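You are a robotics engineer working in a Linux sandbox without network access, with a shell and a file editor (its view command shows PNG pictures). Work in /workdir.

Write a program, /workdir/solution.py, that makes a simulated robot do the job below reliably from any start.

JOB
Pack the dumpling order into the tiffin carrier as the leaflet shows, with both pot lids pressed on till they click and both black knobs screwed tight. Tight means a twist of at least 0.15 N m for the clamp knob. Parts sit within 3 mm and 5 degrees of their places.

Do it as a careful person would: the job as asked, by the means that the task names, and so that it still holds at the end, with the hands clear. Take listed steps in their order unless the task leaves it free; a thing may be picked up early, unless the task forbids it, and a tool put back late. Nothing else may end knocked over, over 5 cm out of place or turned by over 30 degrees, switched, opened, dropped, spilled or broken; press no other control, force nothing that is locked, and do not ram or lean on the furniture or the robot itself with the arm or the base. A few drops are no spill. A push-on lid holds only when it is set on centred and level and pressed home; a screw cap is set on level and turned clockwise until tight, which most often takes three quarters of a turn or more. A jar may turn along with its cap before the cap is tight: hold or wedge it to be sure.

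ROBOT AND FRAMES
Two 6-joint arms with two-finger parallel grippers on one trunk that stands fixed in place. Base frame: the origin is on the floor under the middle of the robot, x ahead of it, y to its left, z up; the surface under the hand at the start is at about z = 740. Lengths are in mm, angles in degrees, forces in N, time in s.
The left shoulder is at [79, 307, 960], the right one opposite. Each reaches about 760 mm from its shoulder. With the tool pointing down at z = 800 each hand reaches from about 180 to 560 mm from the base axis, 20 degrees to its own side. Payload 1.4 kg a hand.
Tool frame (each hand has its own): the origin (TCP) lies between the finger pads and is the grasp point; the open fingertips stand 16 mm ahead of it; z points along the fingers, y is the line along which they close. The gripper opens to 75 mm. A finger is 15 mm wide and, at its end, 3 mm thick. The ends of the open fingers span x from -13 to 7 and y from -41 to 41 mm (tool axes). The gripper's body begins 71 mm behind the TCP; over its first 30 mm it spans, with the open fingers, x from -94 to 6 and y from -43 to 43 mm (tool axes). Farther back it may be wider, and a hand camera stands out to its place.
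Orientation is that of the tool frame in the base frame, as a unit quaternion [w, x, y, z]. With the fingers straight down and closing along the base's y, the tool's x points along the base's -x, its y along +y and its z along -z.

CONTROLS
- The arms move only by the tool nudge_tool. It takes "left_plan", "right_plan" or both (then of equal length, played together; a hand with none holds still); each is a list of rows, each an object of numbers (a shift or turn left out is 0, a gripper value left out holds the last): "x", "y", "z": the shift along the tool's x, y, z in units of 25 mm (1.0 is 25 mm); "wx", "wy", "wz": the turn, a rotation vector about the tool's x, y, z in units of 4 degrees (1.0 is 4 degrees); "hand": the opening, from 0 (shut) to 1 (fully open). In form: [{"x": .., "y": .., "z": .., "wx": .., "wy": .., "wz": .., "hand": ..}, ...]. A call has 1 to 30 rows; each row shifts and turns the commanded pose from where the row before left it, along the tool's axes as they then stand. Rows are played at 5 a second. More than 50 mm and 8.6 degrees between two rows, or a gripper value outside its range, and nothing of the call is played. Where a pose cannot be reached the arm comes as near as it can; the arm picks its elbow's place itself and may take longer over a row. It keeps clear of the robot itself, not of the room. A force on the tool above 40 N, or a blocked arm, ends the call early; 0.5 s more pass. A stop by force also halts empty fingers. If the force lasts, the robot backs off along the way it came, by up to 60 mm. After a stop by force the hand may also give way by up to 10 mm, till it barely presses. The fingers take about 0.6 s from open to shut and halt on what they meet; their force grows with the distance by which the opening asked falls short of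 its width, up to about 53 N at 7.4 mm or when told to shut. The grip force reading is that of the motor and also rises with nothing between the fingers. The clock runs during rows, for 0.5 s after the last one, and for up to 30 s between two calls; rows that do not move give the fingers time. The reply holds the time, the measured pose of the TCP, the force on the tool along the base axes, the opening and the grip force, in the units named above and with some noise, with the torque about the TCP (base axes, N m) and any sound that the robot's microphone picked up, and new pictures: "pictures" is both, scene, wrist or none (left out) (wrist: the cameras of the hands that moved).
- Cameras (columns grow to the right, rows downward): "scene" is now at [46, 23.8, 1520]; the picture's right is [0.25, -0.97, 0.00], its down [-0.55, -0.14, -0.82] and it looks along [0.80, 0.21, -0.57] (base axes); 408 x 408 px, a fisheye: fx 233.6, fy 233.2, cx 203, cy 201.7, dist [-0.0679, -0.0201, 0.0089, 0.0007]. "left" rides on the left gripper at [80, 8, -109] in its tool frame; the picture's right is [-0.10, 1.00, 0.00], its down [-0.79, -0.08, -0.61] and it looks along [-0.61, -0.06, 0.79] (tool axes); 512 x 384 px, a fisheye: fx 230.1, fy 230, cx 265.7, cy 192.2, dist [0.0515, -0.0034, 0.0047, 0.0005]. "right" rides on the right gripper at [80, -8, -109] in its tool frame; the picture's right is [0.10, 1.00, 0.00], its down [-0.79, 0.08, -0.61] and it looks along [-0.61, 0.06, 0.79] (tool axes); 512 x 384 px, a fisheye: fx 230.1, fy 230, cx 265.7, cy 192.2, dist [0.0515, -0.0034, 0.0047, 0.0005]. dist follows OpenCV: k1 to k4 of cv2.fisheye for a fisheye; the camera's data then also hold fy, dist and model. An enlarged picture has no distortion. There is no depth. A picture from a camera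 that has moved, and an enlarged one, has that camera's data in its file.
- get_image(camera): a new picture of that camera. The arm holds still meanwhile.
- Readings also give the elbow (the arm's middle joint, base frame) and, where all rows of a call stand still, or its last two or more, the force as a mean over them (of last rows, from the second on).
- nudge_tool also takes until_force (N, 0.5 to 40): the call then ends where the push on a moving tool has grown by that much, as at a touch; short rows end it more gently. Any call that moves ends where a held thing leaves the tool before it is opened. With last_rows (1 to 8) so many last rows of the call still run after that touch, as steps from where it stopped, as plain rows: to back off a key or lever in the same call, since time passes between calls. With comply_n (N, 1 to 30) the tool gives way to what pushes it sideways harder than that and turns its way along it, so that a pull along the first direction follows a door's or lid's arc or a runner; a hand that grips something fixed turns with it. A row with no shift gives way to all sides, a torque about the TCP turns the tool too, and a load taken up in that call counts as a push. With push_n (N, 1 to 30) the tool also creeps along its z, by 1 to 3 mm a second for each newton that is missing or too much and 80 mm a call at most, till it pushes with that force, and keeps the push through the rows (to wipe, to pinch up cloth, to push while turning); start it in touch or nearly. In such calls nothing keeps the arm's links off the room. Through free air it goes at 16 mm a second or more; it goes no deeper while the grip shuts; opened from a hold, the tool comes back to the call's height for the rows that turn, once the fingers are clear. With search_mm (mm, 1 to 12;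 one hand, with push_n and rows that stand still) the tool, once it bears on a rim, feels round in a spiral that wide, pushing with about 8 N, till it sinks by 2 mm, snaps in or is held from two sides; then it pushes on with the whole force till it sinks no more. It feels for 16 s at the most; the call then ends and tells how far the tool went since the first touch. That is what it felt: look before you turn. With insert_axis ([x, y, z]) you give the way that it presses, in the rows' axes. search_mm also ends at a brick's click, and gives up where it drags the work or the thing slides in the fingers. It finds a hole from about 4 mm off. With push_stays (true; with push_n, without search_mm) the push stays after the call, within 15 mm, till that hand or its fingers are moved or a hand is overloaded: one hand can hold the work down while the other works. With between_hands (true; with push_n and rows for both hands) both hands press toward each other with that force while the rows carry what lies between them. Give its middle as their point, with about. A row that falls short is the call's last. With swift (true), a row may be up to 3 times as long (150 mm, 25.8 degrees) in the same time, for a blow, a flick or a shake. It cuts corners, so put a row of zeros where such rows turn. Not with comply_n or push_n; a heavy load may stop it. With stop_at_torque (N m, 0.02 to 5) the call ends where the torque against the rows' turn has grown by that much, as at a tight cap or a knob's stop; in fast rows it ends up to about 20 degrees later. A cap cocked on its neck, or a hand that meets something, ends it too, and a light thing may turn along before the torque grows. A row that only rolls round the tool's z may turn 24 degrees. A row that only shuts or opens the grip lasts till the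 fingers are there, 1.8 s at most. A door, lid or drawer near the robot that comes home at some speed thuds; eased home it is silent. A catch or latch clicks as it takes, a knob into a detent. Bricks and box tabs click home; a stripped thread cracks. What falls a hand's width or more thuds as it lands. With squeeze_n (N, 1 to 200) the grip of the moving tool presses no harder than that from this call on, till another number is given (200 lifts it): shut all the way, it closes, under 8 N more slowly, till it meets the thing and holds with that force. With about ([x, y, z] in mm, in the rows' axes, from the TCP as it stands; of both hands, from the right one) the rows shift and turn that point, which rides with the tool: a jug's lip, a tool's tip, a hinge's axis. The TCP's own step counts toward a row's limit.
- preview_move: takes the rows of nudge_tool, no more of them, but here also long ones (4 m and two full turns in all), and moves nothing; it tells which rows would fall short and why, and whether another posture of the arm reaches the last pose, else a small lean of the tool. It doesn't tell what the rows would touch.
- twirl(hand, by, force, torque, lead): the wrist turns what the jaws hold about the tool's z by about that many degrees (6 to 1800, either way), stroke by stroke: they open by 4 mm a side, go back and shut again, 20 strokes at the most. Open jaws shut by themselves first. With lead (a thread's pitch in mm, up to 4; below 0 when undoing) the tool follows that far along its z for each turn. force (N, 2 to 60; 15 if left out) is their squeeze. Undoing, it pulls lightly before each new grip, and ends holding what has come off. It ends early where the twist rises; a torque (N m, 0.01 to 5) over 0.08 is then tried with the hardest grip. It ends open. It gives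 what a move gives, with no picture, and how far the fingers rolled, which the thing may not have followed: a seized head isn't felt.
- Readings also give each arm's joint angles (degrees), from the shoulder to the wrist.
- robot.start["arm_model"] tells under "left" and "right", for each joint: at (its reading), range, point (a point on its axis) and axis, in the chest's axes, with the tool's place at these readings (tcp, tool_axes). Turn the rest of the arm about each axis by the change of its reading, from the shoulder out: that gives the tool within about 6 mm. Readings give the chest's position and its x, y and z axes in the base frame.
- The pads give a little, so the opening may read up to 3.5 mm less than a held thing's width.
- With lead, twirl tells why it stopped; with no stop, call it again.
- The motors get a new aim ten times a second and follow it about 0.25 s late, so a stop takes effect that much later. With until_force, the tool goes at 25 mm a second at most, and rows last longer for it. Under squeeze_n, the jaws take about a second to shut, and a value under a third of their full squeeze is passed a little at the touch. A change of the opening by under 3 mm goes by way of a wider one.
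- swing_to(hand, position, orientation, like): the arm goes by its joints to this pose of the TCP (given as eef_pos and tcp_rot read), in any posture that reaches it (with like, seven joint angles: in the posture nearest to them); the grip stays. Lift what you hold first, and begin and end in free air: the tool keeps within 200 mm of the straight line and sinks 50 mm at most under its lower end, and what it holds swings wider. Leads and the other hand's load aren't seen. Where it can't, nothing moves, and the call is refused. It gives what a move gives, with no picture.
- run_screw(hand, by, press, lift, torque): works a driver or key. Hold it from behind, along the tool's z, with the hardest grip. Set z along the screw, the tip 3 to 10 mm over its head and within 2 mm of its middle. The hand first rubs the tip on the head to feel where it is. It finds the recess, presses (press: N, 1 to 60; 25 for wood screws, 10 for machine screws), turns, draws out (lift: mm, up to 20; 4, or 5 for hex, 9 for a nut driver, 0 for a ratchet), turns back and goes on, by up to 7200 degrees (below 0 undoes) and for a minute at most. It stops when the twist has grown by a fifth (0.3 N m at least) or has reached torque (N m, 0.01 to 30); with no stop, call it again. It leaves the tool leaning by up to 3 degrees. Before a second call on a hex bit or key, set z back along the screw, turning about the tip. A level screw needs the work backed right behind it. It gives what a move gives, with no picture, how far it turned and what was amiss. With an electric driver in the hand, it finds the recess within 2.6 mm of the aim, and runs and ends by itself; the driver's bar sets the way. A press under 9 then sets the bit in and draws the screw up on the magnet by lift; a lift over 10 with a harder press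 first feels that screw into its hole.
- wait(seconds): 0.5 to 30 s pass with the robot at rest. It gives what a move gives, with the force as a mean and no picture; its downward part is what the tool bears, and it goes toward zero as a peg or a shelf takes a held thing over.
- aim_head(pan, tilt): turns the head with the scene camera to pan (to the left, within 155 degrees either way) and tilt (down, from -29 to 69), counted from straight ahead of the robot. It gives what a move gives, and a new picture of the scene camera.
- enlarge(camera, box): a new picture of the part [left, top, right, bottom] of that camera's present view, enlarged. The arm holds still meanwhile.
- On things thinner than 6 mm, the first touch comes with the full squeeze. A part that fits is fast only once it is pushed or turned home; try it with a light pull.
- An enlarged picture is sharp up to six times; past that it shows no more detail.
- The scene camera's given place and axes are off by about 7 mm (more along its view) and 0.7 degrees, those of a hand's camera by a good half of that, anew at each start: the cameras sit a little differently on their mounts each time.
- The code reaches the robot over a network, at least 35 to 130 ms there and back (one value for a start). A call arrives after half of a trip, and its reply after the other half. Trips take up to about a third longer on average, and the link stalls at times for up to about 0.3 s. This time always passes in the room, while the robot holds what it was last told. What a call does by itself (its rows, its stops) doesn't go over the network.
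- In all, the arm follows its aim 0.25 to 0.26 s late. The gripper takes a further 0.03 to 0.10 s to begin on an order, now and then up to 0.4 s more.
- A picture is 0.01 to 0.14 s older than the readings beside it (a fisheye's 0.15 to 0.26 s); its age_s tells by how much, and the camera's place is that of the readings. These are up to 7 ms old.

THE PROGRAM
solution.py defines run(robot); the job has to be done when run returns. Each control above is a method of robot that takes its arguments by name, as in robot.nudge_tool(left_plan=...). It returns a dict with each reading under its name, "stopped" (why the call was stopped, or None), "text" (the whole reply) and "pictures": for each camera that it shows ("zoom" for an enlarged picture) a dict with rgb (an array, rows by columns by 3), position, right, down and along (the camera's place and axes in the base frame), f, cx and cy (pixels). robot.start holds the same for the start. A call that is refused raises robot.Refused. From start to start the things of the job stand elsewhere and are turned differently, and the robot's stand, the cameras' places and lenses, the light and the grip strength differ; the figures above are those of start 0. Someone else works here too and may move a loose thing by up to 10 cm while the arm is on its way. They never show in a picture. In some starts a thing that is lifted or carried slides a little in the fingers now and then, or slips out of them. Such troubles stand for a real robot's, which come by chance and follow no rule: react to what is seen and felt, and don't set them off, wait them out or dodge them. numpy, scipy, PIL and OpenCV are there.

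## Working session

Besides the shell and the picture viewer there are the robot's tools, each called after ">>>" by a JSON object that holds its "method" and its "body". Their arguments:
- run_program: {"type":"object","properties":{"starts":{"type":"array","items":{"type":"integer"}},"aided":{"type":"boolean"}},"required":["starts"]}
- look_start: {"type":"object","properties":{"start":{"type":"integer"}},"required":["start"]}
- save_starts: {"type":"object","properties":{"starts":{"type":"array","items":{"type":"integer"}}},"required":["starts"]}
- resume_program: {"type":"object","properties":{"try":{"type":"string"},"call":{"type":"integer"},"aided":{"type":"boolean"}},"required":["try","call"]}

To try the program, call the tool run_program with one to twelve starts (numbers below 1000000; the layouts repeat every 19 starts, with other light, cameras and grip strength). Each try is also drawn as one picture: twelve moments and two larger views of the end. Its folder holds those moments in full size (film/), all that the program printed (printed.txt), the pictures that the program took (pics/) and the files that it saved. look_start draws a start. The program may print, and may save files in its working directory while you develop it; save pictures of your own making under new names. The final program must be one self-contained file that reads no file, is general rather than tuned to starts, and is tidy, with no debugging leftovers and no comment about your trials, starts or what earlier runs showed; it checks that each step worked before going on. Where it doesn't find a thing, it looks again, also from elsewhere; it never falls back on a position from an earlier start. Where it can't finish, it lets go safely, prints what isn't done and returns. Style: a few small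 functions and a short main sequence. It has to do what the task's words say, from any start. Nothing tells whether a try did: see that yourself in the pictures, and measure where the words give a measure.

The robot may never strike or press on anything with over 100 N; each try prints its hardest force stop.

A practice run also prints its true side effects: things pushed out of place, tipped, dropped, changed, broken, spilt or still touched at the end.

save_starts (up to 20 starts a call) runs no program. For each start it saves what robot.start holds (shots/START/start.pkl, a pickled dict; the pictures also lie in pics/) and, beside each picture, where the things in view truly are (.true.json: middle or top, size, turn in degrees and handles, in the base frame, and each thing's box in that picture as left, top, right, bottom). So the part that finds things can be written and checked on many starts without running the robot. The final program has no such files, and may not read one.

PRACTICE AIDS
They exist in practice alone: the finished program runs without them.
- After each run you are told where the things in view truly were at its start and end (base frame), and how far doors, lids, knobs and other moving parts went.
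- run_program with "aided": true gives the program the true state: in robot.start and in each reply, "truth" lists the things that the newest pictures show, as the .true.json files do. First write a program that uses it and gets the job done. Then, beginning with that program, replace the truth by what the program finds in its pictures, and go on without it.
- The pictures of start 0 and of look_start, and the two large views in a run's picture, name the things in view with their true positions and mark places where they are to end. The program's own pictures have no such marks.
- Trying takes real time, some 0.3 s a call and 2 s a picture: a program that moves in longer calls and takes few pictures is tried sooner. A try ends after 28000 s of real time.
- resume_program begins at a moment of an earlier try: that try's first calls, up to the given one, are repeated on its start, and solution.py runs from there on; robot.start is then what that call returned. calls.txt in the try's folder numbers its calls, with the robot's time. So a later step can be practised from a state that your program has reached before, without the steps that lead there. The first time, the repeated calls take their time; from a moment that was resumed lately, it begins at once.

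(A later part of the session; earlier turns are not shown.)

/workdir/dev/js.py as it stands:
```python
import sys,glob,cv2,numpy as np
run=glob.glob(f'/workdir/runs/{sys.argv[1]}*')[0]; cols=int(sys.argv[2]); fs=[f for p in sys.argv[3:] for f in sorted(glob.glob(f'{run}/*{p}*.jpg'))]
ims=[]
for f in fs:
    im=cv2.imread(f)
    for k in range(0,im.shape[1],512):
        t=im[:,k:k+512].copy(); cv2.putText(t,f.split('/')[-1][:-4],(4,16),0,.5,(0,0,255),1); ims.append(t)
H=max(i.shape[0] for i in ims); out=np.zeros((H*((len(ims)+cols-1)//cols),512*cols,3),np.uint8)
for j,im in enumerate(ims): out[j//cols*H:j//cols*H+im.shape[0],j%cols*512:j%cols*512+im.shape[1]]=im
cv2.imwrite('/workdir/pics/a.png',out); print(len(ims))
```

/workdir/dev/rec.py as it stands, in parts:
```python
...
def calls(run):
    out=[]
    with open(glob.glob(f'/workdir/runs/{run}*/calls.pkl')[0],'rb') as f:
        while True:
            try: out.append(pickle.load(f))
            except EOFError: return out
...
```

>>> {"method": "run_program", "body": {"starts": [7,13,2,10]}}

```text
start 7: the program crashed; ended at 309 s after 182 calls; force stops 0; side effects: tiffin lid0 is still touched; picture: runs/018_start7/film.png
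truly, at the start (base frame, mm): carrier frame middle [574.0, 64.0, 815.0], turned -92.0 degrees; parcel tin middle [636.0, 317.0, 758.0], turned -91.0 degrees; steamed leaf parcel middle [439.0, 509.0, 748.0], turned 24.0 degrees; steamed leaf parcel middle [369.0, 487.0, 748.0], turned 84.0 degrees; steamed leaf parcel middle [405.0, 384.0, 748.0], turned 10.0 degrees; parcel tin middle [526.0, -165.0, 758.0], turned -89.0 degrees; steamed leaf parcel middle [411.0, 302.0, 748.0], turned 5.0 degrees; steamed leaf parcel middle [369.0, 50.0, 748.0], turned 98.0 degrees; steamed leaf parcel middle [455.0, 125.0, 748.0], turned 151.0 degrees; sauce tin middle [515.0, 325.0, 758.0], turned -90.0 degrees; sauce pot middle [379.0, -176.0, 751.0], turned -47.0 degrees; sauce pot middle [399.0, -32.0, 751.0], turned 27.0 degrees; chilli dish middle [485.0, -15.0, 750.0], turned -149.0 degrees; tin cover middle [638.0, -170.0, 747.0], turned -88.0 degrees; carrying handle middle [667.0, 79.0, 762.0], turned -90.0 degrees; sauce pot lid middle [387.0, -106.0, 745.0], turned 91.0 degrees
truly, at the end (base frame, mm): carrier frame middle [574.0, 64.0, 815.0], turned -92.0 degrees; parcel tin middle [636.0, 317.0, 758.0], turned -91.0 degrees; steamed leaf parcel middle [439.0, 509.0, 748.0], turned 24.0 degrees; steamed leaf parcel middle [369.0, 487.0, 748.0], turned 84.0 degrees; steamed leaf parcel middle [405.0, 384.0, 748.0], turned 10.0 degrees; parcel tin middle [526.0, -165.0, 758.0], turned -89.0 degrees; steamed leaf parcel middle [411.0, 302.0, 748.0], turned 5.0 degrees; steamed leaf parcel middle [436.0, -230.0, 748.0], turned 89.0 degrees; steamed leaf parcel middle [390.0, 241.0, 748.0], turned 179.0 degrees; sauce tin middle [515.0, 325.0, 758.0], turned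 -90.0 degrees; sauce pot middle [379.0, -176.0, 751.0], turned -47.0 degrees; sauce pot middle [376.0, -287.0, 751.0], turned 28.0 degrees; chilli dish middle [485.0, -309.0, 750.0], turned -14.0 degrees; tin cover middle [638.0, -170.0, 747.0], turned -88.0 degrees; carrying handle middle [667.0, 79.0, 762.0], turned -90.0 degrees; sauce pot lid middle [389.0, -103.0, 881.0], turned 91.0 degrees
s 0.95 [-3.7 0.1 -1.2 0.0 1.2 -0.0]
    arrive 2 miss 1.1 
[144] let_go_see 0.70 r [0.7 0.6 -0.8 0.1 -0.2 0.2] | pot 0.95 [0.2 0.5 0.0 -0.0 0.0 0.0]
-- lies pot [371.6 -287.8 740.0 0.2] world [371.6 -287.8 740.0 0.2]
-- pick dish [478.6 -15.0 740.0 0.2] right cost 0.0 tilt 0 [0.0 0.0 25.0]
[147] reach_for_see 0.73 r [-2.4 2.3 -1.2 -0.2 -0.5 -0.0] | dish 0.98 [-0.3 -0.0 0.0 -0.0 -0.0 0.0]
    arrive 1 miss 1.1 
[149] reach_for_see 0.74 r [-0.0 0.2 0.3 -0.1 -0.1 0.1] | dish 0.95 [-0.0 -0.1 -0.0 -0.0 -0.0 -0.0]
[153] pick_up_check_held 0.74 r [0.3 -1.0 -0.5 0.0 0.0 -0.1] | pads 0.99 [-1.8 0.2 0.3 -0.0 -0.4 -0.0]
   width 33.9
[156] set_down_check_held 0.89 r [-1.7 0.6 -0.7 -0.3 -0.3 -0.0] | pads 0.97 [-1.9 0.0 0.5 -0.0 -0.5 -0.0]
    arrive 3 miss 1.3 
[163] let_go_see 0.87 r [0.2 0.5 0.1 -0.0 0.0 -0.1] | dish 0.91 [-0.3 3.3 -0.0 0.0 -0.0 -0.0]
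-- lies dish [479.5 -309.4 740.0 135.0] world [479.5 -309.4 740.0 135.0]
-- pick lid [381.5 -106.1 740.0 0.1] right cost 0.0 tilt 0 [0.0 0.0 18.0]
[165] reach_for_see 0.75 r [0.4 0.9 0.0 -0.1 -0.3 -0.3] | lid 0.99 [-0.5 0.8 0.0 0.0 0.0 0.0]
    arrive 3 miss 0.4 
[169] reach_for_see 0.76 r [-0.2 0.5 0.1 -0.1 0.2 0.0] | lid 1.00 [0.1 0.2 0.0 0.0 0.0 0.0]
[173] pick_up_check_held 0.74 r [0.3 0.3 -0.2 0.1 -0.1 0.0] | pads 1.00 [-0.3 0.0 -1.5 -0.0 -0.2 -0.0]
   width 43.8
Setback: no room to set the lid down
[176] withdraw_check_held 0.73 r [-0.1 -0.3 0.6 -0.1 0.3 0.0] | pads 1.00 [-0.2 -0.0 -1.9 -0.0 0.8 -0.0]
Setback: no room for the lid
[179] withdraw_check_held 0.76 r [0.4 -0.0 -0.3 -0.0 -0.4 0.0] | pads 0.98 [-0.4 0.1 -1.0 -0.1 -0.2 -0.0]
Setback: no room for the lid
[182] withdraw_check_held 0.77 r [0.6 -0.0 0.1 -0.0 0.2 -0.1] | pads 1.00 [-0.3 0.0 -1.5 -0.2 0.5 -0.0]
Traceback (most recent call last):
  File "solution.py", line 5, in run
    def run(robot): load.experiment(robot)
                    ~~~~~~~~~~~~~~~^^^^^^^
  File "exp.py", line 5, in experiment
    np.set_printoptions(precision=2,suppress=True,linewidth=170)
                         ^^^^^^^^^^^^^
  File "/workdir/src/i_main.py", line 83, in withdraw
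    lay_down(world, arm)
    ~~~~~~~~^^^^^^^^^^^^
  File "/workdir/src/i_main.py", line 72, in lay_down
    raise Setback("no room for the %s" % thing.kind)
load.Setback: no room for the lid

start 13: the program crashed; ended at 172 s after 97 calls; force stops 0; side effects: tiffin lid0 is still touched; picture: runs/018_start13/film.png
truly, at the start (base frame, mm): carrier frame middle [652.0, 37.0, 815.0], turned -102.0 degrees; parcel tin middle [733.0, 283.0, 758.0], turned -78.0 degrees; steamed leaf parcel middle [503.0, 373.0, 748.0], turned 10.0 degrees; steamed leaf parcel middle [510.0, 315.0, 748.0], turned 4.0 degrees; steamed leaf parcel middle [511.0, 265.0, 748.0], turned 2.0 degrees; parcel tin middle [629.0, -242.0, 758.0], turned -88.0 degrees; steamed leaf parcel middle [544.0, 473.0, 748.0], turned -142.0 degrees; steamed leaf parcel middle [508.0, 191.0, 748.0], turned 19.0 degrees; steamed leaf parcel middle [513.0, 86.0, 748.0], turned 10.0 degrees; sauce tin middle [609.0, 298.0, 758.0], turned 89.0 degrees; sauce pot middle [516.0, 4.0, 751.0], turned 76.0 degrees; sauce pot middle [480.0, -232.0, 751.0], turned 57.0 degrees; chilli dish middle [580.0, -397.0, 750.0], turned -74.0 degrees; tin cover middle [746.0, -252.0, 747.0], turned -90.0 degrees; carrying handle middle [739.0, 51.0, 762.0], turned -90.0 degrees; sauce pot lid middle [511.0, -127.0, 745.0], turned 102.0 degrees
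truly, at the end (base frame, mm): carrier frame middle [652.0, 37.0, 815.0], turned -102.0 degrees; parcel tin middle [733.0, 283.0, 758.0], turned -78.0 degrees; steamed leaf parcel middle [503.0, 373.0, 748.0], turned 10.0 degrees; steamed leaf parcel middle [510.0, 315.0, 748.0], turned 4.0 degrees; steamed leaf parcel middle [511.0, 265.0, 748.0], turned 2.0 degrees; parcel tin middle [629.0, -242.0, 758.0], turned -88.0 degrees; steamed leaf parcel middle [544.0, 473.0, 748.0], turned -142.0 degrees; steamed leaf parcel middle [508.0, 191.0, 748.0], turned 19.0 degrees; steamed leaf parcel middle [470.0, 444.0, 748.0], turned 93.0 degrees; sauce tin middle [609.0, 298.0, 758.0], turned 89.0 degrees; sauce pot middle [534.0, -200.0, 751.0], turned 76.0 degrees; sauce pot middle [480.0, -202.0, 751.0], turned 53.0 degrees; tin cover middle [746.0, -252.0, 747.0], turned -90.0 degrees; carrying handle middle [739.0, 51.0, 762.0], turned -90.0 degrees; sauce pot lid middle [525.0, -117.0, 851.0], turned 103.0 degrees; sauce pot lid middle [508.0, -312.0, 745.0], turned -118.0 degrees
0.0 -0.0 0.0 0.0]
    arrive 1 miss 0.9 
[60] pick_up_check_held 0.71 r [-1.6 1.9 -0.5 0.1 0.1 0.3] | pads 0.87 [-6.8 -0.1 -0.6 0.1 2.9 -0.1]
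   width 36.8
[62] set_down_check_held 0.68 r [-1.6 0.1 -0.3 -0.1 0.1 -0.0] | pads 0.89 [-6.9 -0.1 -0.5 0.2 2.8 -0.2] LOW cover 0.10/41
    arrive 3 miss 0.4 
[69] let_go_see 0.67 r [0.6 -1.6 -0.1 -0.0 -0.3 -0.1] | pot 0.91 [-2.0 0.6 -0.0 -0.0 0.0 -0.0] LOW cover 0.11/38
-- lies pot [525.6 -203.6 740.0 0.2] world [525.6 -203.6 740.0 0.2]
-- pick lid [502.3 -129.9 740.0 -0.2] right cost 0.0 tilt 0 [0.0 0.0 18.0]
[71] reach_for_see 0.84 r [0.7 0.3 -0.2 0.4 0.1 0.1] | lid 0.95 [0.6 -0.0 0.0 0.0 -0.0 -0.0]
    arrive 2 miss 0.7 
[74] reach_for_see 0.85 r [0.2 -0.0 -0.4 -0.1 -0.2 -0.1] | lid 0.95 [0.0 -0.1 0.0 0.0 -0.0 -0.0]
    arrive 1 miss 0.5 
[79] pick_up_check_held 0.83 r [-0.3 0.1 0.3 0.0 0.1 0.1] | pads 0.96 [-0.4 -0.2 -2.1 0.0 -0.5 0.0]
   width 44.0
Setback: no room to set the lid down
[82] withdraw_check_held 0.85 r [-0.1 -0.2 -1.0 -0.1 -0.1 0.0] | pads 0.98 [-0.5 -0.2 -2.1 0.1 -0.3 0.0] LOW pot 0.05/31
Setback: no room for the lid
[85] withdraw_check_held 0.81 r [-0.7 -0.8 0.8 0.2 -0.0 0.1] | pads 0.96 [-0.5 -0.2 -2.3 0.1 0.1 0.0] LOW pot 0.03/42
Setback: no room for the lid
[88] withdraw_check_held 0.83 r [2.2 1.4 1.2 0.0 0.1 -0.0] | pads 0.96 [-0.6 -0.1 -1.9 0.1 -0.5 0.0]
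Setback: no room for the lid
[91] withdraw_check_held 0.83 r [-2.6 -0.9 -0.6 -0.0 0.1 0.0] | pads 0.96 [-0.5 -0.2 -2.2 0.1 -0.0 0.0]
Setback: no room for the lid
[94] withdraw_check_held 0.82 r [0.0 0.4 0.1 -0.0 0.0 0.0] | pads 0.96 [-0.5 -0.1 -2.1 0.1 -0.2 0.0]
Setback: no room for the lid
[97] withdraw_check_held 0.83 r [-0.3 -0.1 0.1 0.1 -0.0 0.0] | pads 0.96 [-0.6 -0.1 -1.9 0.1 -0.4 0.0]
Traceback (most recent call last):
  File "solution.py", line 5, in run
    def run(robot): load.experiment(robot)
                    ~~~~~~~~~~~~~~~^^^^^^^
  File "exp.py", line 5, in experiment
    np.set_printoptions(precision=2,suppress=True,linewidth=170)
                         ^^^^^^^^^^^^^
  File "/workdir/src/i_main.py", line 83, in withdraw
    lay_down(world, arm)
    ~~~~~~~~^^^^^^^^^^^^
  File "/workdir/src/i_main.py", line 72, in lay_down
    raise Setback("no room for the %s" % thing.kind)
load.Setback: no room for the lid

start 2: the program ran to its end; ended at 201 s after 148 calls; force stops 0; side effects: none; picture: runs/018_start2/film.png
truly, at the start (base frame, mm): carrier frame middle [572.0, -27.0, 815.0], turned -96.0 degrees; parcel tin middle [700.0, 295.0, 758.0], turned -114.0 degrees; steamed leaf parcel middle [410.0, 220.0, 748.0], turned -165.0 degrees; steamed leaf parcel middle [369.0, 407.0, 748.0], turned 0.0 degrees; steamed leaf parcel middle [509.0, 414.0, 748.0], turned 2.0 degrees; parcel tin middle [504.0, -351.0, 758.0], turned -74.0 degrees; steamed leaf parcel middle [394.0, 163.0, 748.0], turned -1.0 degrees; steamed leaf parcel middle [395.0, 100.0, 748.0], turned -9.0 degrees; steamed leaf parcel middle [403.0, 29.0, 748.0], turned 13.0 degrees; sauce tin middle [532.0, 228.0, 758.0], turned -89.0 degrees; sauce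 pot middle [475.0, -55.0, 751.0], turned 51.0 degrees; sauce pot middle [413.0, -188.0, 751.0], turned -100.0 degrees; chilli dish middle [380.0, -459.0, 750.0], turned -76.0 degrees; tin cover middle [655.0, -284.0, 747.0], turned -84.0 degrees; carrying handle middle [683.0, -28.0, 762.0], turned -95.0 degrees; sauce pot lid middle [404.0, -46.0, 745.0], turned 112.0 degrees
truly, at the end (base frame, mm): carrier frame middle [572.0, -27.0, 815.0], turned -96.0 degrees; parcel tin middle [700.0, 295.0, 758.0], turned -114.0 degrees; steamed leaf parcel middle [410.0, 220.0, 748.0], turned -165.0 degrees; steamed leaf parcel middle [369.0, 407.0, 748.0], turned 0.0 degrees; steamed leaf parcel middle [509.0, 414.0, 748.0], turned 2.0 degrees; parcel tin middle [504.0, -351.0, 758.0], turned -74.0 degrees; steamed leaf parcel middle [394.0, 163.0, 748.0], turned -1.0 degrees; steamed leaf parcel middle [394.0, 96.0, 748.0], turned -14.0 degrees; steamed leaf parcel middle [403.0, 29.0, 748.0], turned 13.0 degrees; sauce tin middle [532.0, 228.0, 758.0], turned -89.0 degrees; sauce pot middle [475.0, -55.0, 751.0], turned 51.0 degrees; sauce pot middle [413.0, -188.0, 751.0], turned -100.0 degrees; chilli dish middle [380.0, -459.0, 750.0], turned -76.0 degrees; tin cover middle [655.0, -284.0, 747.0], turned -84.0 degrees; carrying handle middle [683.0, -28.0, 762.0], turned -95.0 degrees; sauce pot lid middle [404.0, -46.0, 745.0], turned 112.0 degrees
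9 0.9 0.6 0.4 -0.2]
[20] experiment_get_ready 0.68 l [1.6 -0.1 -0.5 -0.5 -0.8 0.4] LOW cover 0.00/39
[27] experiment_get_ready 0.70 r [-3.0 1.6 -0.1 -0.0 0.4 0.3]
[29] experiment_get_ready 0.78 r [0.4 -1.3 -1.6 0.7 -1.1 -0.4]
-- pick parcel [389.5 106.6 740.0 170.9] left cost 0.0 tilt 0 [0.0 0.0 21.5]
[32] reach_for_see 0.67 l [-0.9 1.2 -1.3 0.1 -0.0 -0.1] | parcel 0.84 [0.4 -1.5 -0.0 0.0 -0.0 -0.2]
    arrive 2 miss 1.1 
[35] reach_for_see 0.66 l [-0.0 0.3 -0.0 0.0 -0.0 -0.0] | parcel 0.84 [0.1 0.4 -0.0 0.0 0.0 0.0]
    arrive 1 miss 0.3 
Setback: the fingers missed the parcel
[52] survey 19 {}
-- pick parcel [389.6 105.5 740.0 170.3] left cost 0.0 tilt 0 [0.0 0.0 21.5]
[54] reach_for_see 0.66 l [0.5 0.2 0.0 -0.0 0.0 0.1] | parcel 0.78 [0.1 -0.7 -0.0 0.0 -0.0 -0.3]
    arrive 1 miss 1.3 
[56] reach_for_see 0.65 l [-0.6 0.4 0.1 -0.0 0.1 -0.0] | parcel 0.78 [0.0 0.3 -0.0 0.0 0.0 -0.4]
    arrive 1 miss 1.1 
Setback: the fingers missed the parcel
[73] survey 19 {}
-- pick parcel [389.5 104.4 740.0 169.3] left cost 0.0 tilt 0 [0.0 0.0 21.5]
[75] reach_for_see 0.65 l [0.4 -0.3 -0.3 0.0 -0.1 -0.1] | parcel 0.77 [-0.0 -0.4 -0.0 0.0 0.0 -1.0]
    arrive 1 miss 1.3 
[77] reach_for_see 0.65 l [-0.3 0.0 0.4 0.1 0.1 -0.1] | parcel 0.81 [0.0 -0.0 -0.0 0.0 0.0 0.6]
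    arrive 2 miss 1.1 
Setback: the fingers missed the parcel
[95] survey 19 {}
-- pick parcel [389.5 104.2 740.0 169.0] left cost 0.0 tilt 0 [0.0 0.0 21.5]
[97] reach_for_see 0.65 l [0.2 0.1 -0.1 -0.1 -0.0 0.1] | parcel 0.79 [0.1 -0.6 -0.0 0.0 0.0 -0.8]
    arrive 1 miss 0.8 
[99] reach_for_see 0.64 l [-0.2 0.2 -0.1 0.1 -0.0 0.1] | parcel 0.70 [0.0 -0.1 -0.0 0.0 0.0 -0.1]
Setback: the fingers missed the parcel
[115] survey 19 {}
-- pick parcel [389.3 102.9 740.0 167.7] left cost 0.0 tilt 0 [0.0 0.0 21.5]
[117] reach_for_see 0.65 l [0.3 -0.6 -0.2 -0.0 -0.1 -0.1] | parcel 0.77 [-0.0 -0.9 -0.0 0.0 0.0 -0.6]
    arrive 1 miss 1.3 
[119] reach_for_see 0.65 l [-0.5 0.5 0.3 0.0 0.1 0.0] | parcel 0.76 [0.2 -0.0 -0.0 0.0 0.0 -0.3]
    arrive 2 miss 1.0 
Setback: the fingers missed the parcel
[137] survey 19 {}
-- pick parcel [389.1 102.3 740.0 167.3] left cost 0.0 tilt 0 [0.0 0.0 21.5]
[139] reach_for_see 0.64 l [0.5 -0.3 -0.1 -0.1 -0.1 -0.0] | parcel 0.76 [0.0 -0.7 -0.0 0.0 0.0 -0.4]
    arrive 2 miss 0.8 
[142] reach_for_see 0.64 l [-0.4 0.2 0.2 0.1 0.2 -0.0] | parcel 0.81 [-0.0 0.2 -0.0 0.0 0.0 -0.0]
Setback: the fingers missed the parcel
t=201 calls 148
   frame [569.1 -20.9 740.0 84.0] [569.1 -20.9 740.0 84.0]

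start 10: the program crashed; ended at 209 s after 112 calls; force stops 0; side effects: tiffin lid0 is still touched; picture: runs/018_start10/film.png
truly, at the start (base frame, mm): carrier frame middle [624.0, 63.0, 815.0], turned -101.0 degrees; parcel tin middle [731.0, 417.0, 758.0], turned -91.0 degrees; steamed leaf parcel middle [460.0, 433.0, 748.0], turned -114.0 degrees; steamed leaf parcel middle [568.0, 528.0, 748.0], turned -86.0 degrees; steamed leaf parcel middle [480.0, 334.0, 748.0], turned 0.0 degrees; parcel tin middle [568.0, -170.0, 758.0], turned -91.0 degrees; steamed leaf parcel middle [454.0, 127.0, 748.0], turned 5.0 degrees; steamed leaf parcel middle [471.0, 55.0, 748.0], turned 85.0 degrees; steamed leaf parcel middle [435.0, -181.0, 748.0], turned -147.0 degrees; sauce tin middle [579.0, 320.0, 758.0], turned -86.0 degrees; sauce pot middle [482.0, 185.0, 751.0], turned -107.0 degrees; sauce pot middle [421.0, -371.0, 751.0], turned -178.0 degrees; chilli dish middle [413.0, -265.0, 750.0], turned 89.0 degrees; tin cover middle [683.0, -214.0, 747.0], turned -88.0 degrees; carrying handle middle [722.0, 137.0, 762.0], turned -95.0 degrees; sauce pot lid middle [437.0, -55.0, 745.0], turned 96.0 degrees
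truly, at the end (base frame, mm): carrier frame middle [624.0, 63.0, 815.0], turned -101.0 degrees; parcel tin middle [731.0, 417.0, 758.0], turned -91.0 degrees; steamed leaf parcel middle [460.0, 433.0, 748.0], turned -114.0 degrees; steamed leaf parcel middle [568.0, 528.0, 748.0], turned -86.0 degrees; steamed leaf parcel middle [480.0, 334.0, 748.0], turned 0.0 degrees; parcel tin middle [568.0, -170.0, 758.0], turned -91.0 degrees; steamed leaf parcel middle [422.0, 226.0, 748.0], turned 45.0 degrees; steamed leaf parcel middle [495.0, 263.0, 748.0], turned 90.0 degrees; steamed leaf parcel middle [435.0, -181.0, 748.0], turned -147.0 degrees; sauce tin middle [579.0, 320.0, 758.0], turned -86.0 degrees; sauce pot middle [459.0, 189.0, 751.0], turned -107.0 degrees; sauce pot middle [421.0, -371.0, 751.0], turned -178.0 degrees; chilli dish middle [413.0, -265.0, 750.0], turned 89.0 degrees; tin cover middle [683.0, -214.0, 747.0], turned -88.0 degrees; carrying handle middle [722.0, 137.0, 762.0], turned -95.0 degrees; sauce pot lid middle [489.0, -18.0, 945.0], turned 97.0 degrees
0.0 0.0 0.1] | pot 1.00 [-0.0 -0.1 0.0 -0.0 0.0 -0.0]
[75] pick_up_check_held 0.77 l [0.0 -0.6 -0.5 -0.1 0.0 -0.0] | pads 0.90 [-2.3 -0.3 -1.5 0.0 1.6 -0.0]
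   width 37.1
[77] set_down_check_held 0.73 l [0.4 0.3 0.5 -0.0 -0.1 -0.0] | pads 0.91 [-2.3 -0.3 -1.5 0.1 1.5 -0.0]
    arrive 1 miss 1.7 
[82] let_go_see 0.74 l [-0.2 -0.4 0.2 0.0 0.0 0.1] | pot 1.00 [-0.3 -0.5 0.0 -0.0 0.0 0.0]
-- lies pot [458.1 192.2 740.0 -0.2] world [458.1 192.2 740.0 -0.2]
-- pick lid [436.6 -52.1 740.0 0.1] right cost 0.0 tilt 0 [0.0 0.0 18.0]
[85] reach_for_see 0.68 r [3.4 -3.0 -0.9 -0.4 0.0 -0.1] | lid 0.93 [-0.7 0.8 0.0 0.0 -0.0 -0.0]
    arrive 3 miss 1.1 
[89] reach_for_see 0.68 r [-0.0 0.2 0.1 0.0 0.0 -0.1] | lid 0.96 [-0.2 -0.3 0.0 -0.0 -0.0 0.0]
    arrive 1 miss 0.7 
[94] pick_up_check_held 0.69 r [-0.0 0.1 -0.4 -0.0 0.1 0.1] | pads 1.00 [-1.0 0.2 -1.7 -0.0 -0.2 -0.0]
   width 43.9
Setback: no room to set the lid down
[97] withdraw_check_held 0.72 r [0.3 0.4 0.1 -0.0 0.1 -0.0] | pads 1.00 [-1.1 0.1 -1.3 -0.0 -0.5 -0.0]
Setback: no room for the lid
[100] withdraw_check_held 0.72 r [0.0 -0.1 0.2 -0.1 0.1 0.1] | pads 1.00 [-1.0 0.1 -1.9 -0.0 0.4 -0.0]
Setback: no room for the lid
[103] withdraw_check_held 0.73 r [0.3 0.4 0.0 -0.0 -0.1 -0.1] | pads 1.00 [-1.0 0.2 -1.7 -0.1 0.1 -0.0] LOW pot 0.17/74
Setback: no room for the lid
[106] withdraw_check_held 0.72 r [0.1 -0.1 1.1 -0.0 0.2 -0.0] | pads 0.98 [-1.0 0.1 -1.7 -0.1 0.2 -0.0] LOW pot 0.25/90
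Setback: no room for the lid
[109] withdraw_check_held 0.73 r [0.9 0.2 -1.4 0.1 -0.3 -0.0] | pads 1.00 [-0.9 0.1 -1.9 -0.1 0.4 -0.0] LOW pot 0.21/74
Setback: no room for the lid
[112] withdraw_check_held 0.77 r [-3.6 -0.6 -1.5 0.1 -0.3 -0.1] | pads 1.00 [-1.2 0.1 -1.7 -0.1 0.5 -0.0]
Traceback (most recent call last):
  File "solution.py", line 5, in run
    def run(robot): load.experiment(robot)
                    ~~~~~~~~~~~~~~~^^^^^^^
  File "exp.py", line 5, in experiment
    np.set_printoptions(precision=2,suppress=True,linewidth=170)
                         ^^^^^^^^^^^^^
  File "/workdir/src/i_main.py", line 83, in withdraw
    lay_down(world, arm)
    ~~~~~~~~^^^^^^^^^^^^
  File "/workdir/src/i_main.py", line 72, in lay_down
    raise Setback("no room for the %s" % thing.kind)
load.Setback: no room for the lid
```

```bash
cd /workdir/dev; python3 - <<'EOF'
from load import *
for run,side in (('018_start2','left'),('018_start10','left'),('018_start7','right'),('018_start7','left'),('018_start13','left')):
  C=calls(run); print(run,side,[(n,k['squeeze_n'],r[side+'_gripper_width'],r[side+'_gripper_force'],round(r['time']-C[i-1][3]['time'],1)) for i,(n,name,k,r,dt) in enumerate(C) if 'squeeze_n' in k and side+'_plan' in k][:8])
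EOF
grep -E "pick|Setb|survey|lies|pads" ../runs/018_start13/printed.txt | head -16 | cut -c1-190; python3 js.py 018_start13 3 0056 0058 0060 0062 0069 0082
```

```text
018_start2 left [(38, 3.5, 22.3, 10.5, 1.7), (39, 200, 30.6, 0.0, 1.2), (59, 3.5, 22.5, 4.7, 1.8), (60, 200, 30.6, 0.0, 1.2), (81, 3.5, 22.5, 4.2, 2.4), (82, 200, 30.4, 0.1, 1.2), (101, 3.5, 22.3, 4.8, 1.8), (102, 200, 30.4, 0.0, 1.2)]
018_start10 left [(37, 3.5, 23.8, 2.8, 1.9), (45, 200, 35.0, 0.0, 1.3), (57, 3.5, 23.8, 3.2, 1.9), (65, 200, 35.0, 0.0, 1.2), (73, 15, 37.1, 10.5, 2.0), (80, 200, 44.9, 0.1, 1.3)]
[12] survey 19 {}
-- pick parcel [507.4 83.4 740.0 9.1] left cost 0.6 tilt 20 [-3.8 0.0 22.9]
[41] pick_up_check_held 0.65 l [-0.9 -2.2 -0.7 0.1 0.1 -0.1] | pads 0.52 [-2.7 0.3 4.0 -0.0 1.5 0.1]
[43] set_down_check_held 0.72 l [-0.3 -3.2 -0.6 -0.7 -0.0 -0.4] | pads 0.42 [-2.8 0.3 4.3 0.0 1.4 0.1]
-- lies parcel [468.6 442.2 740.0 90.7] world [468.6 442.2 740.0 90.7]
-- pick pot [509.9 1.4 740.0 -0.0] right cost 1.3 tilt 20 [-3.8 0.0 26.4]
[60] pick_up_check_held 0.71 r [-1.6 1.9 -0.5 0.1 0.1 0.3] | pads 0.87 [-6.8 -0.1 -0.6 0.1 2.9 -0.1]
[62] set_down_check_held 0.68 r [-1.6 0.1 -0.3 -0.1 0.1 -0.0] | pads 0.89 [-6.9 -0.1 -0.5 0.2 2.8 -0.2] LOW cover 0.10/41
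-- lies pot [525.6 -203.6 740.0 0.2] world [525.6 -203.6 740.0 0.2]
-- pick lid [502.3 -129.9 740.0 -0.2] right cost 0.0 tilt 0 [0.0 0.0 18.0]
[79] pick_up_check_held 0.83 r [-0.3 0.1 0.3 0.0 0.1 0.1] | pads 0.96 [-0.4 -0.2 -2.1 0.0 -0.5 0.0]
Setback: no room to set the lid down
[82] withdraw_check_held 0.85 r [-0.1 -0.2 -1.0 -0.1 -0.1 0.0] | pads 0.98 [-0.5 -0.2 -2.1 0.1 -0.3 0.0] LOW pot 0.05/31
Setback: no room for the lid
[85] withdraw_check_held 0.81 r [-0.7 -0.8 0.8 0.2 -0.0 0.1] | pads 0.96 [-0.5 -0.2 -2.3 0.1 0.1 0.0] LOW pot 0.03/42
Setback: no room for the lid
4Traceback (most recent call last):
  File "<stdin>", line 3, in <module>
KeyError: 'time'
```

```bash
cd /workdir/dev; python3 js.py 018_start13 3 0041 0043 0060 0062 0069 0082
```

```text
6
```

View /workdir/pics/a.png

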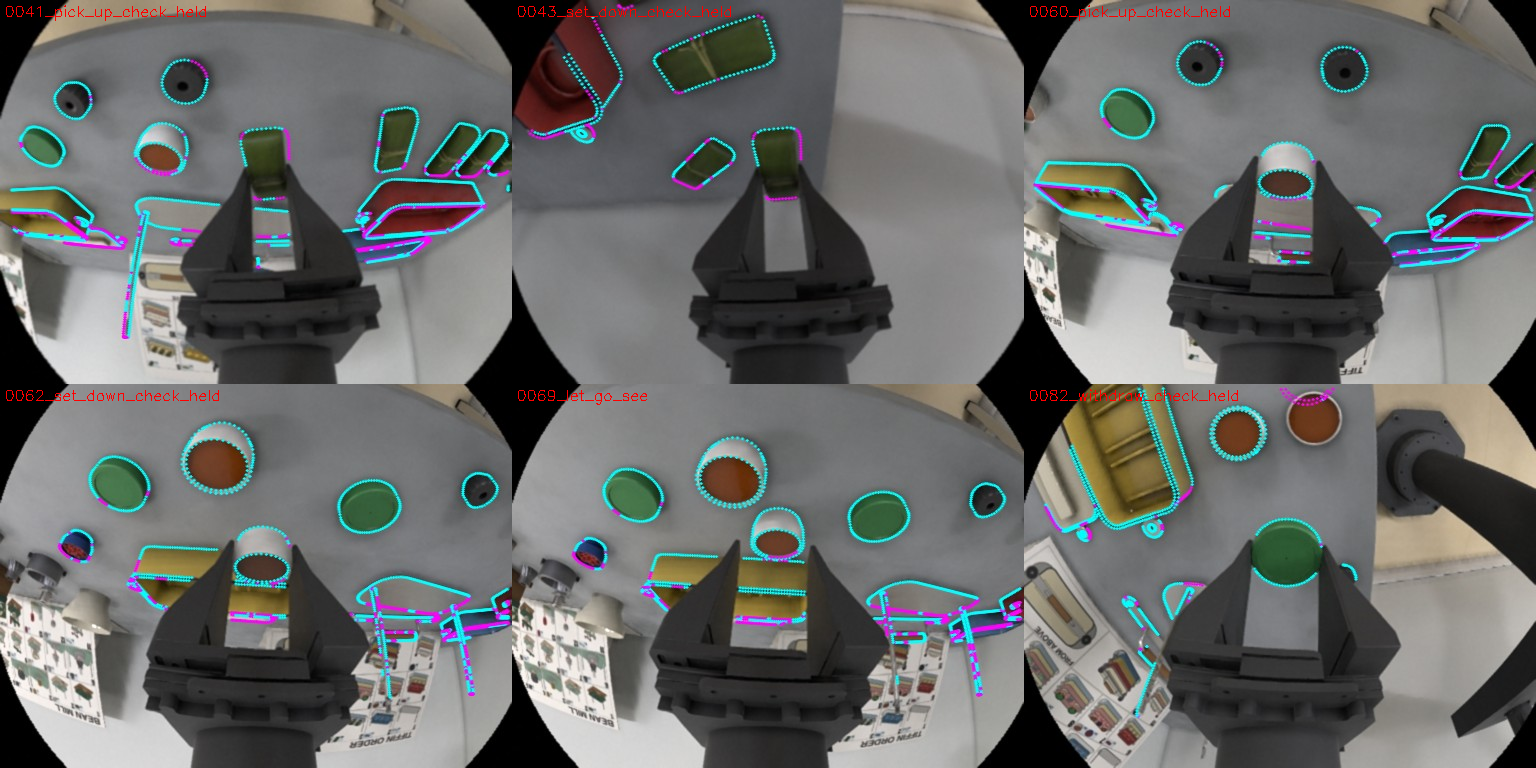

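```bash
cd /workdir/dev; ls ../runs/018_start13/pics | head -30 | tr '\n' ' '; python3 - <<'EOF'
import cv2,glob,numpy as np
ims=[]
for run,pats in (('018_start13',['0041','0043']),('018_start10',['0039','0041','0059'])):
  for p in pats:
    for f in glob.glob(f'/workdir/runs/{run}/{p}*.jpg'):
        im=cv2.imread(f)[100:230,205:325]; ims.append(cv2.resize(np.clip(im*1.6,0,255).astype(np.uint8),None,fx=3,fy=3,interpolation=cv2.INTER_CUBIC)); print(f)
cv2.imwrite('/workdir/pics/a.png',np.hstack(ims))
EOF
grep -hE "pads|pick parcel" ../runs/018_start10/printed.txt ../runs/018_start7/printed.txt| cut -c1-150 | head -20
```

```text
000_left.json 000_left.png 000_right.json 000_right.png 000_scene.json 000_scene.png 001_scene.json 001_scene.png 003_zoom.json 003_zoom.png 004_zoom.json 004_zoom.png 005_zoom.json 005_zoom.png 006_zoom.json 006_zoom.png 007_zoom.json 007_zoom.png 008_zoom.json 008_zoom.png 009_zoom.json 009_zoom.png 010_zoom.json 010_zoom.png 011_zoom.json 011_zoom.png 012_zoom.json 012_zoom.png 013_left.json 013_left.png /workdir/runs/018_start13/0041_pick_up_check_held.jpg
/workdir/runs/018_start13/0043_set_down_check_held.jpg
/workdir/runs/018_start10/0039_pick_up_check_held.jpg
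/workdir/runs/018_start10/0041_set_down_check_held.jpg
/workdir/runs/018_start10/0059_pick_up_check_held.jpg
-- pick parcel [453.7 130.9 740.0 4.7] left cost 0.0 tilt 0 [0.0 0.0 21.5]
[39] pick_up_check_held 0.74 l [0.3 -0.1 -0.1 -0.1 0.0 -0.0] | pads 0.69 [-1.5 0.5 1.8 -0.1 -2.9 0.2]
[41] set_down_check_held 0.85 l [-0.7 -2.0 1.3 0.0 -0.0 -0.2] | pads 0.58 [-1.7 0.6 2.2 -0.1 -2.8 0.3]
-- pick parcel [470.2 58.2 740.0 84.7] left cost 0.0 tilt 0 [0.0 0.0 21.5]
[59] pick_up_check_held 0.76 l [-0.6 -1.2 -0.8 -0.1 -0.1 -0.0] | pads 0.53 [-0.4 0.5 2.7 -0.0 -1.1 0.3]
[61] set_down_check_held 0.76 l [-1.0 -1.1 0.7 0.1 -0.2 -0.1] | pads 0.44 [-0.4 0.5 2.7 -0.1 -1.2 0.3]
[75] pick_up_check_held 0.77 l [0.0 -0.6 -0.5 -0.1 0.0 -0.0] | pads 0.90 [-2.3 -0.3 -1.5 0.0 1.6 -0.0]
[77] set_down_check_held 0.73 l [0.4 0.3 0.5 -0.0 -0.1 -0.0] | pads 0.91 [-2.3 -0.3 -1.5 0.1 1.5 -0.0]
[94] pick_up_check_held 0.69 r [-0.0 0.1 -0.4 -0.0 0.1 0.1] | pads 1.00 [-1.0 0.2 -1.7 -0.0 -0.2 -0.0]
[97] withdraw_check_held 0.72 r [0.3 0.4 0.1 -0.0 0.1 -0.0] | pads 1.00 [-1.1 0.1 -1.3 -0.0 -0.5 -0.0]
[100] withdraw_check_held 0.72 r [0.0 -0.1 0.2 -0.1 0.1 0.1] | pads 1.00 [-1.0 0.1 -1.9 -0.0 0.4 -0.0]
[103] withdraw_check_held 0.73 r [0.3 0.4 0.0 -0.0 -0.1 -0.1] | pads 1.00 [-1.0 0.2 -1.7 -0.1 0.1 -0.0] LOW pot 0.17/74
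[106] withdraw_check_held 0.72 r [0.1 -0.1 1.1 -0.0 0.2 -0.0] | pads 0.98 [-1.0 0.1 -1.7 -0.1 0.2 -0.0] LOW pot 0.25/90
[109] withdraw_check_held 0.73 r [0.9 0.2 -1.4 0.1 -0.3 -0.0] | pads 1.00 [-0.9 0.1 -1.9 -0.1 0.4 -0.0] LOW pot 0.21/74
[112] withdraw_check_held 0.77 r [-3.6 -0.6 -1.5 0.1 -0.3 -0.1] | pads 1.00 [-1.2 0.1 -1.7 -0.1 0.5 -0.0]
-- pick parcel [447.5 125.0 740.0 150.2] left cost 0.0 tilt 0 [0.0 0.0 21.5]
[38] pick_up_check_held 0.69 l [-0.4 -1.0 -0.5 -0.0 0.1 -0.2] | pads 0.73 [-2.8 0.7 2.2 -0.1 -2.1 0.2] LOW lid 0.02/40
[40] set_down_check_held 0.70 l [-0.5 -1.2 1.2 0.1 -0.0 -0.0] | pads 0.65 [-3.0 0.8 2.2 -0.1 -2.2 0.2]
-- pick parcel [362.3 49.4 740.0 98.1] right cost 0.0 tilt 0 [0.0 0.0 21.5]
-- pick parcel [360.1 48.4 740.0 98.2] right cost 0.0 tilt 0 [0.0 0.0 21.5]
```

```bash
cd /workdir/dev; python3 - <<'EOF'
import cv2,glob,numpy as np
a=cv2.imread('/workdir/pics/a.png'); ims=[]
for run,pats in (('018_start13',['041','043']),('018_start10',['039','041','059'])):
  for p in pats:
    for f in glob.glob(f'/workdir/runs/{run}/pics/{p}*.png'):
        im=cv2.imread(f)[100:230,205:325]; ims.append(cv2.resize(np.clip(im*1.8,0,255).astype(np.uint8),None,fx=3,fy=3,interpolation=cv2.INTER_CUBIC))
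cv2.imwrite('/workdir/pics/a.png',np.vstack([a,np.hstack(ims)]))
EOF
```

```text
Traceback (most recent call last):
  File "<stdin>", line 7, in <module>
ValueError: all the input array dimensions except for the concatenation axis must match exactly, but along dimension 1, the array at index 0 has size 1800 and the array at index 1 has size 720
```

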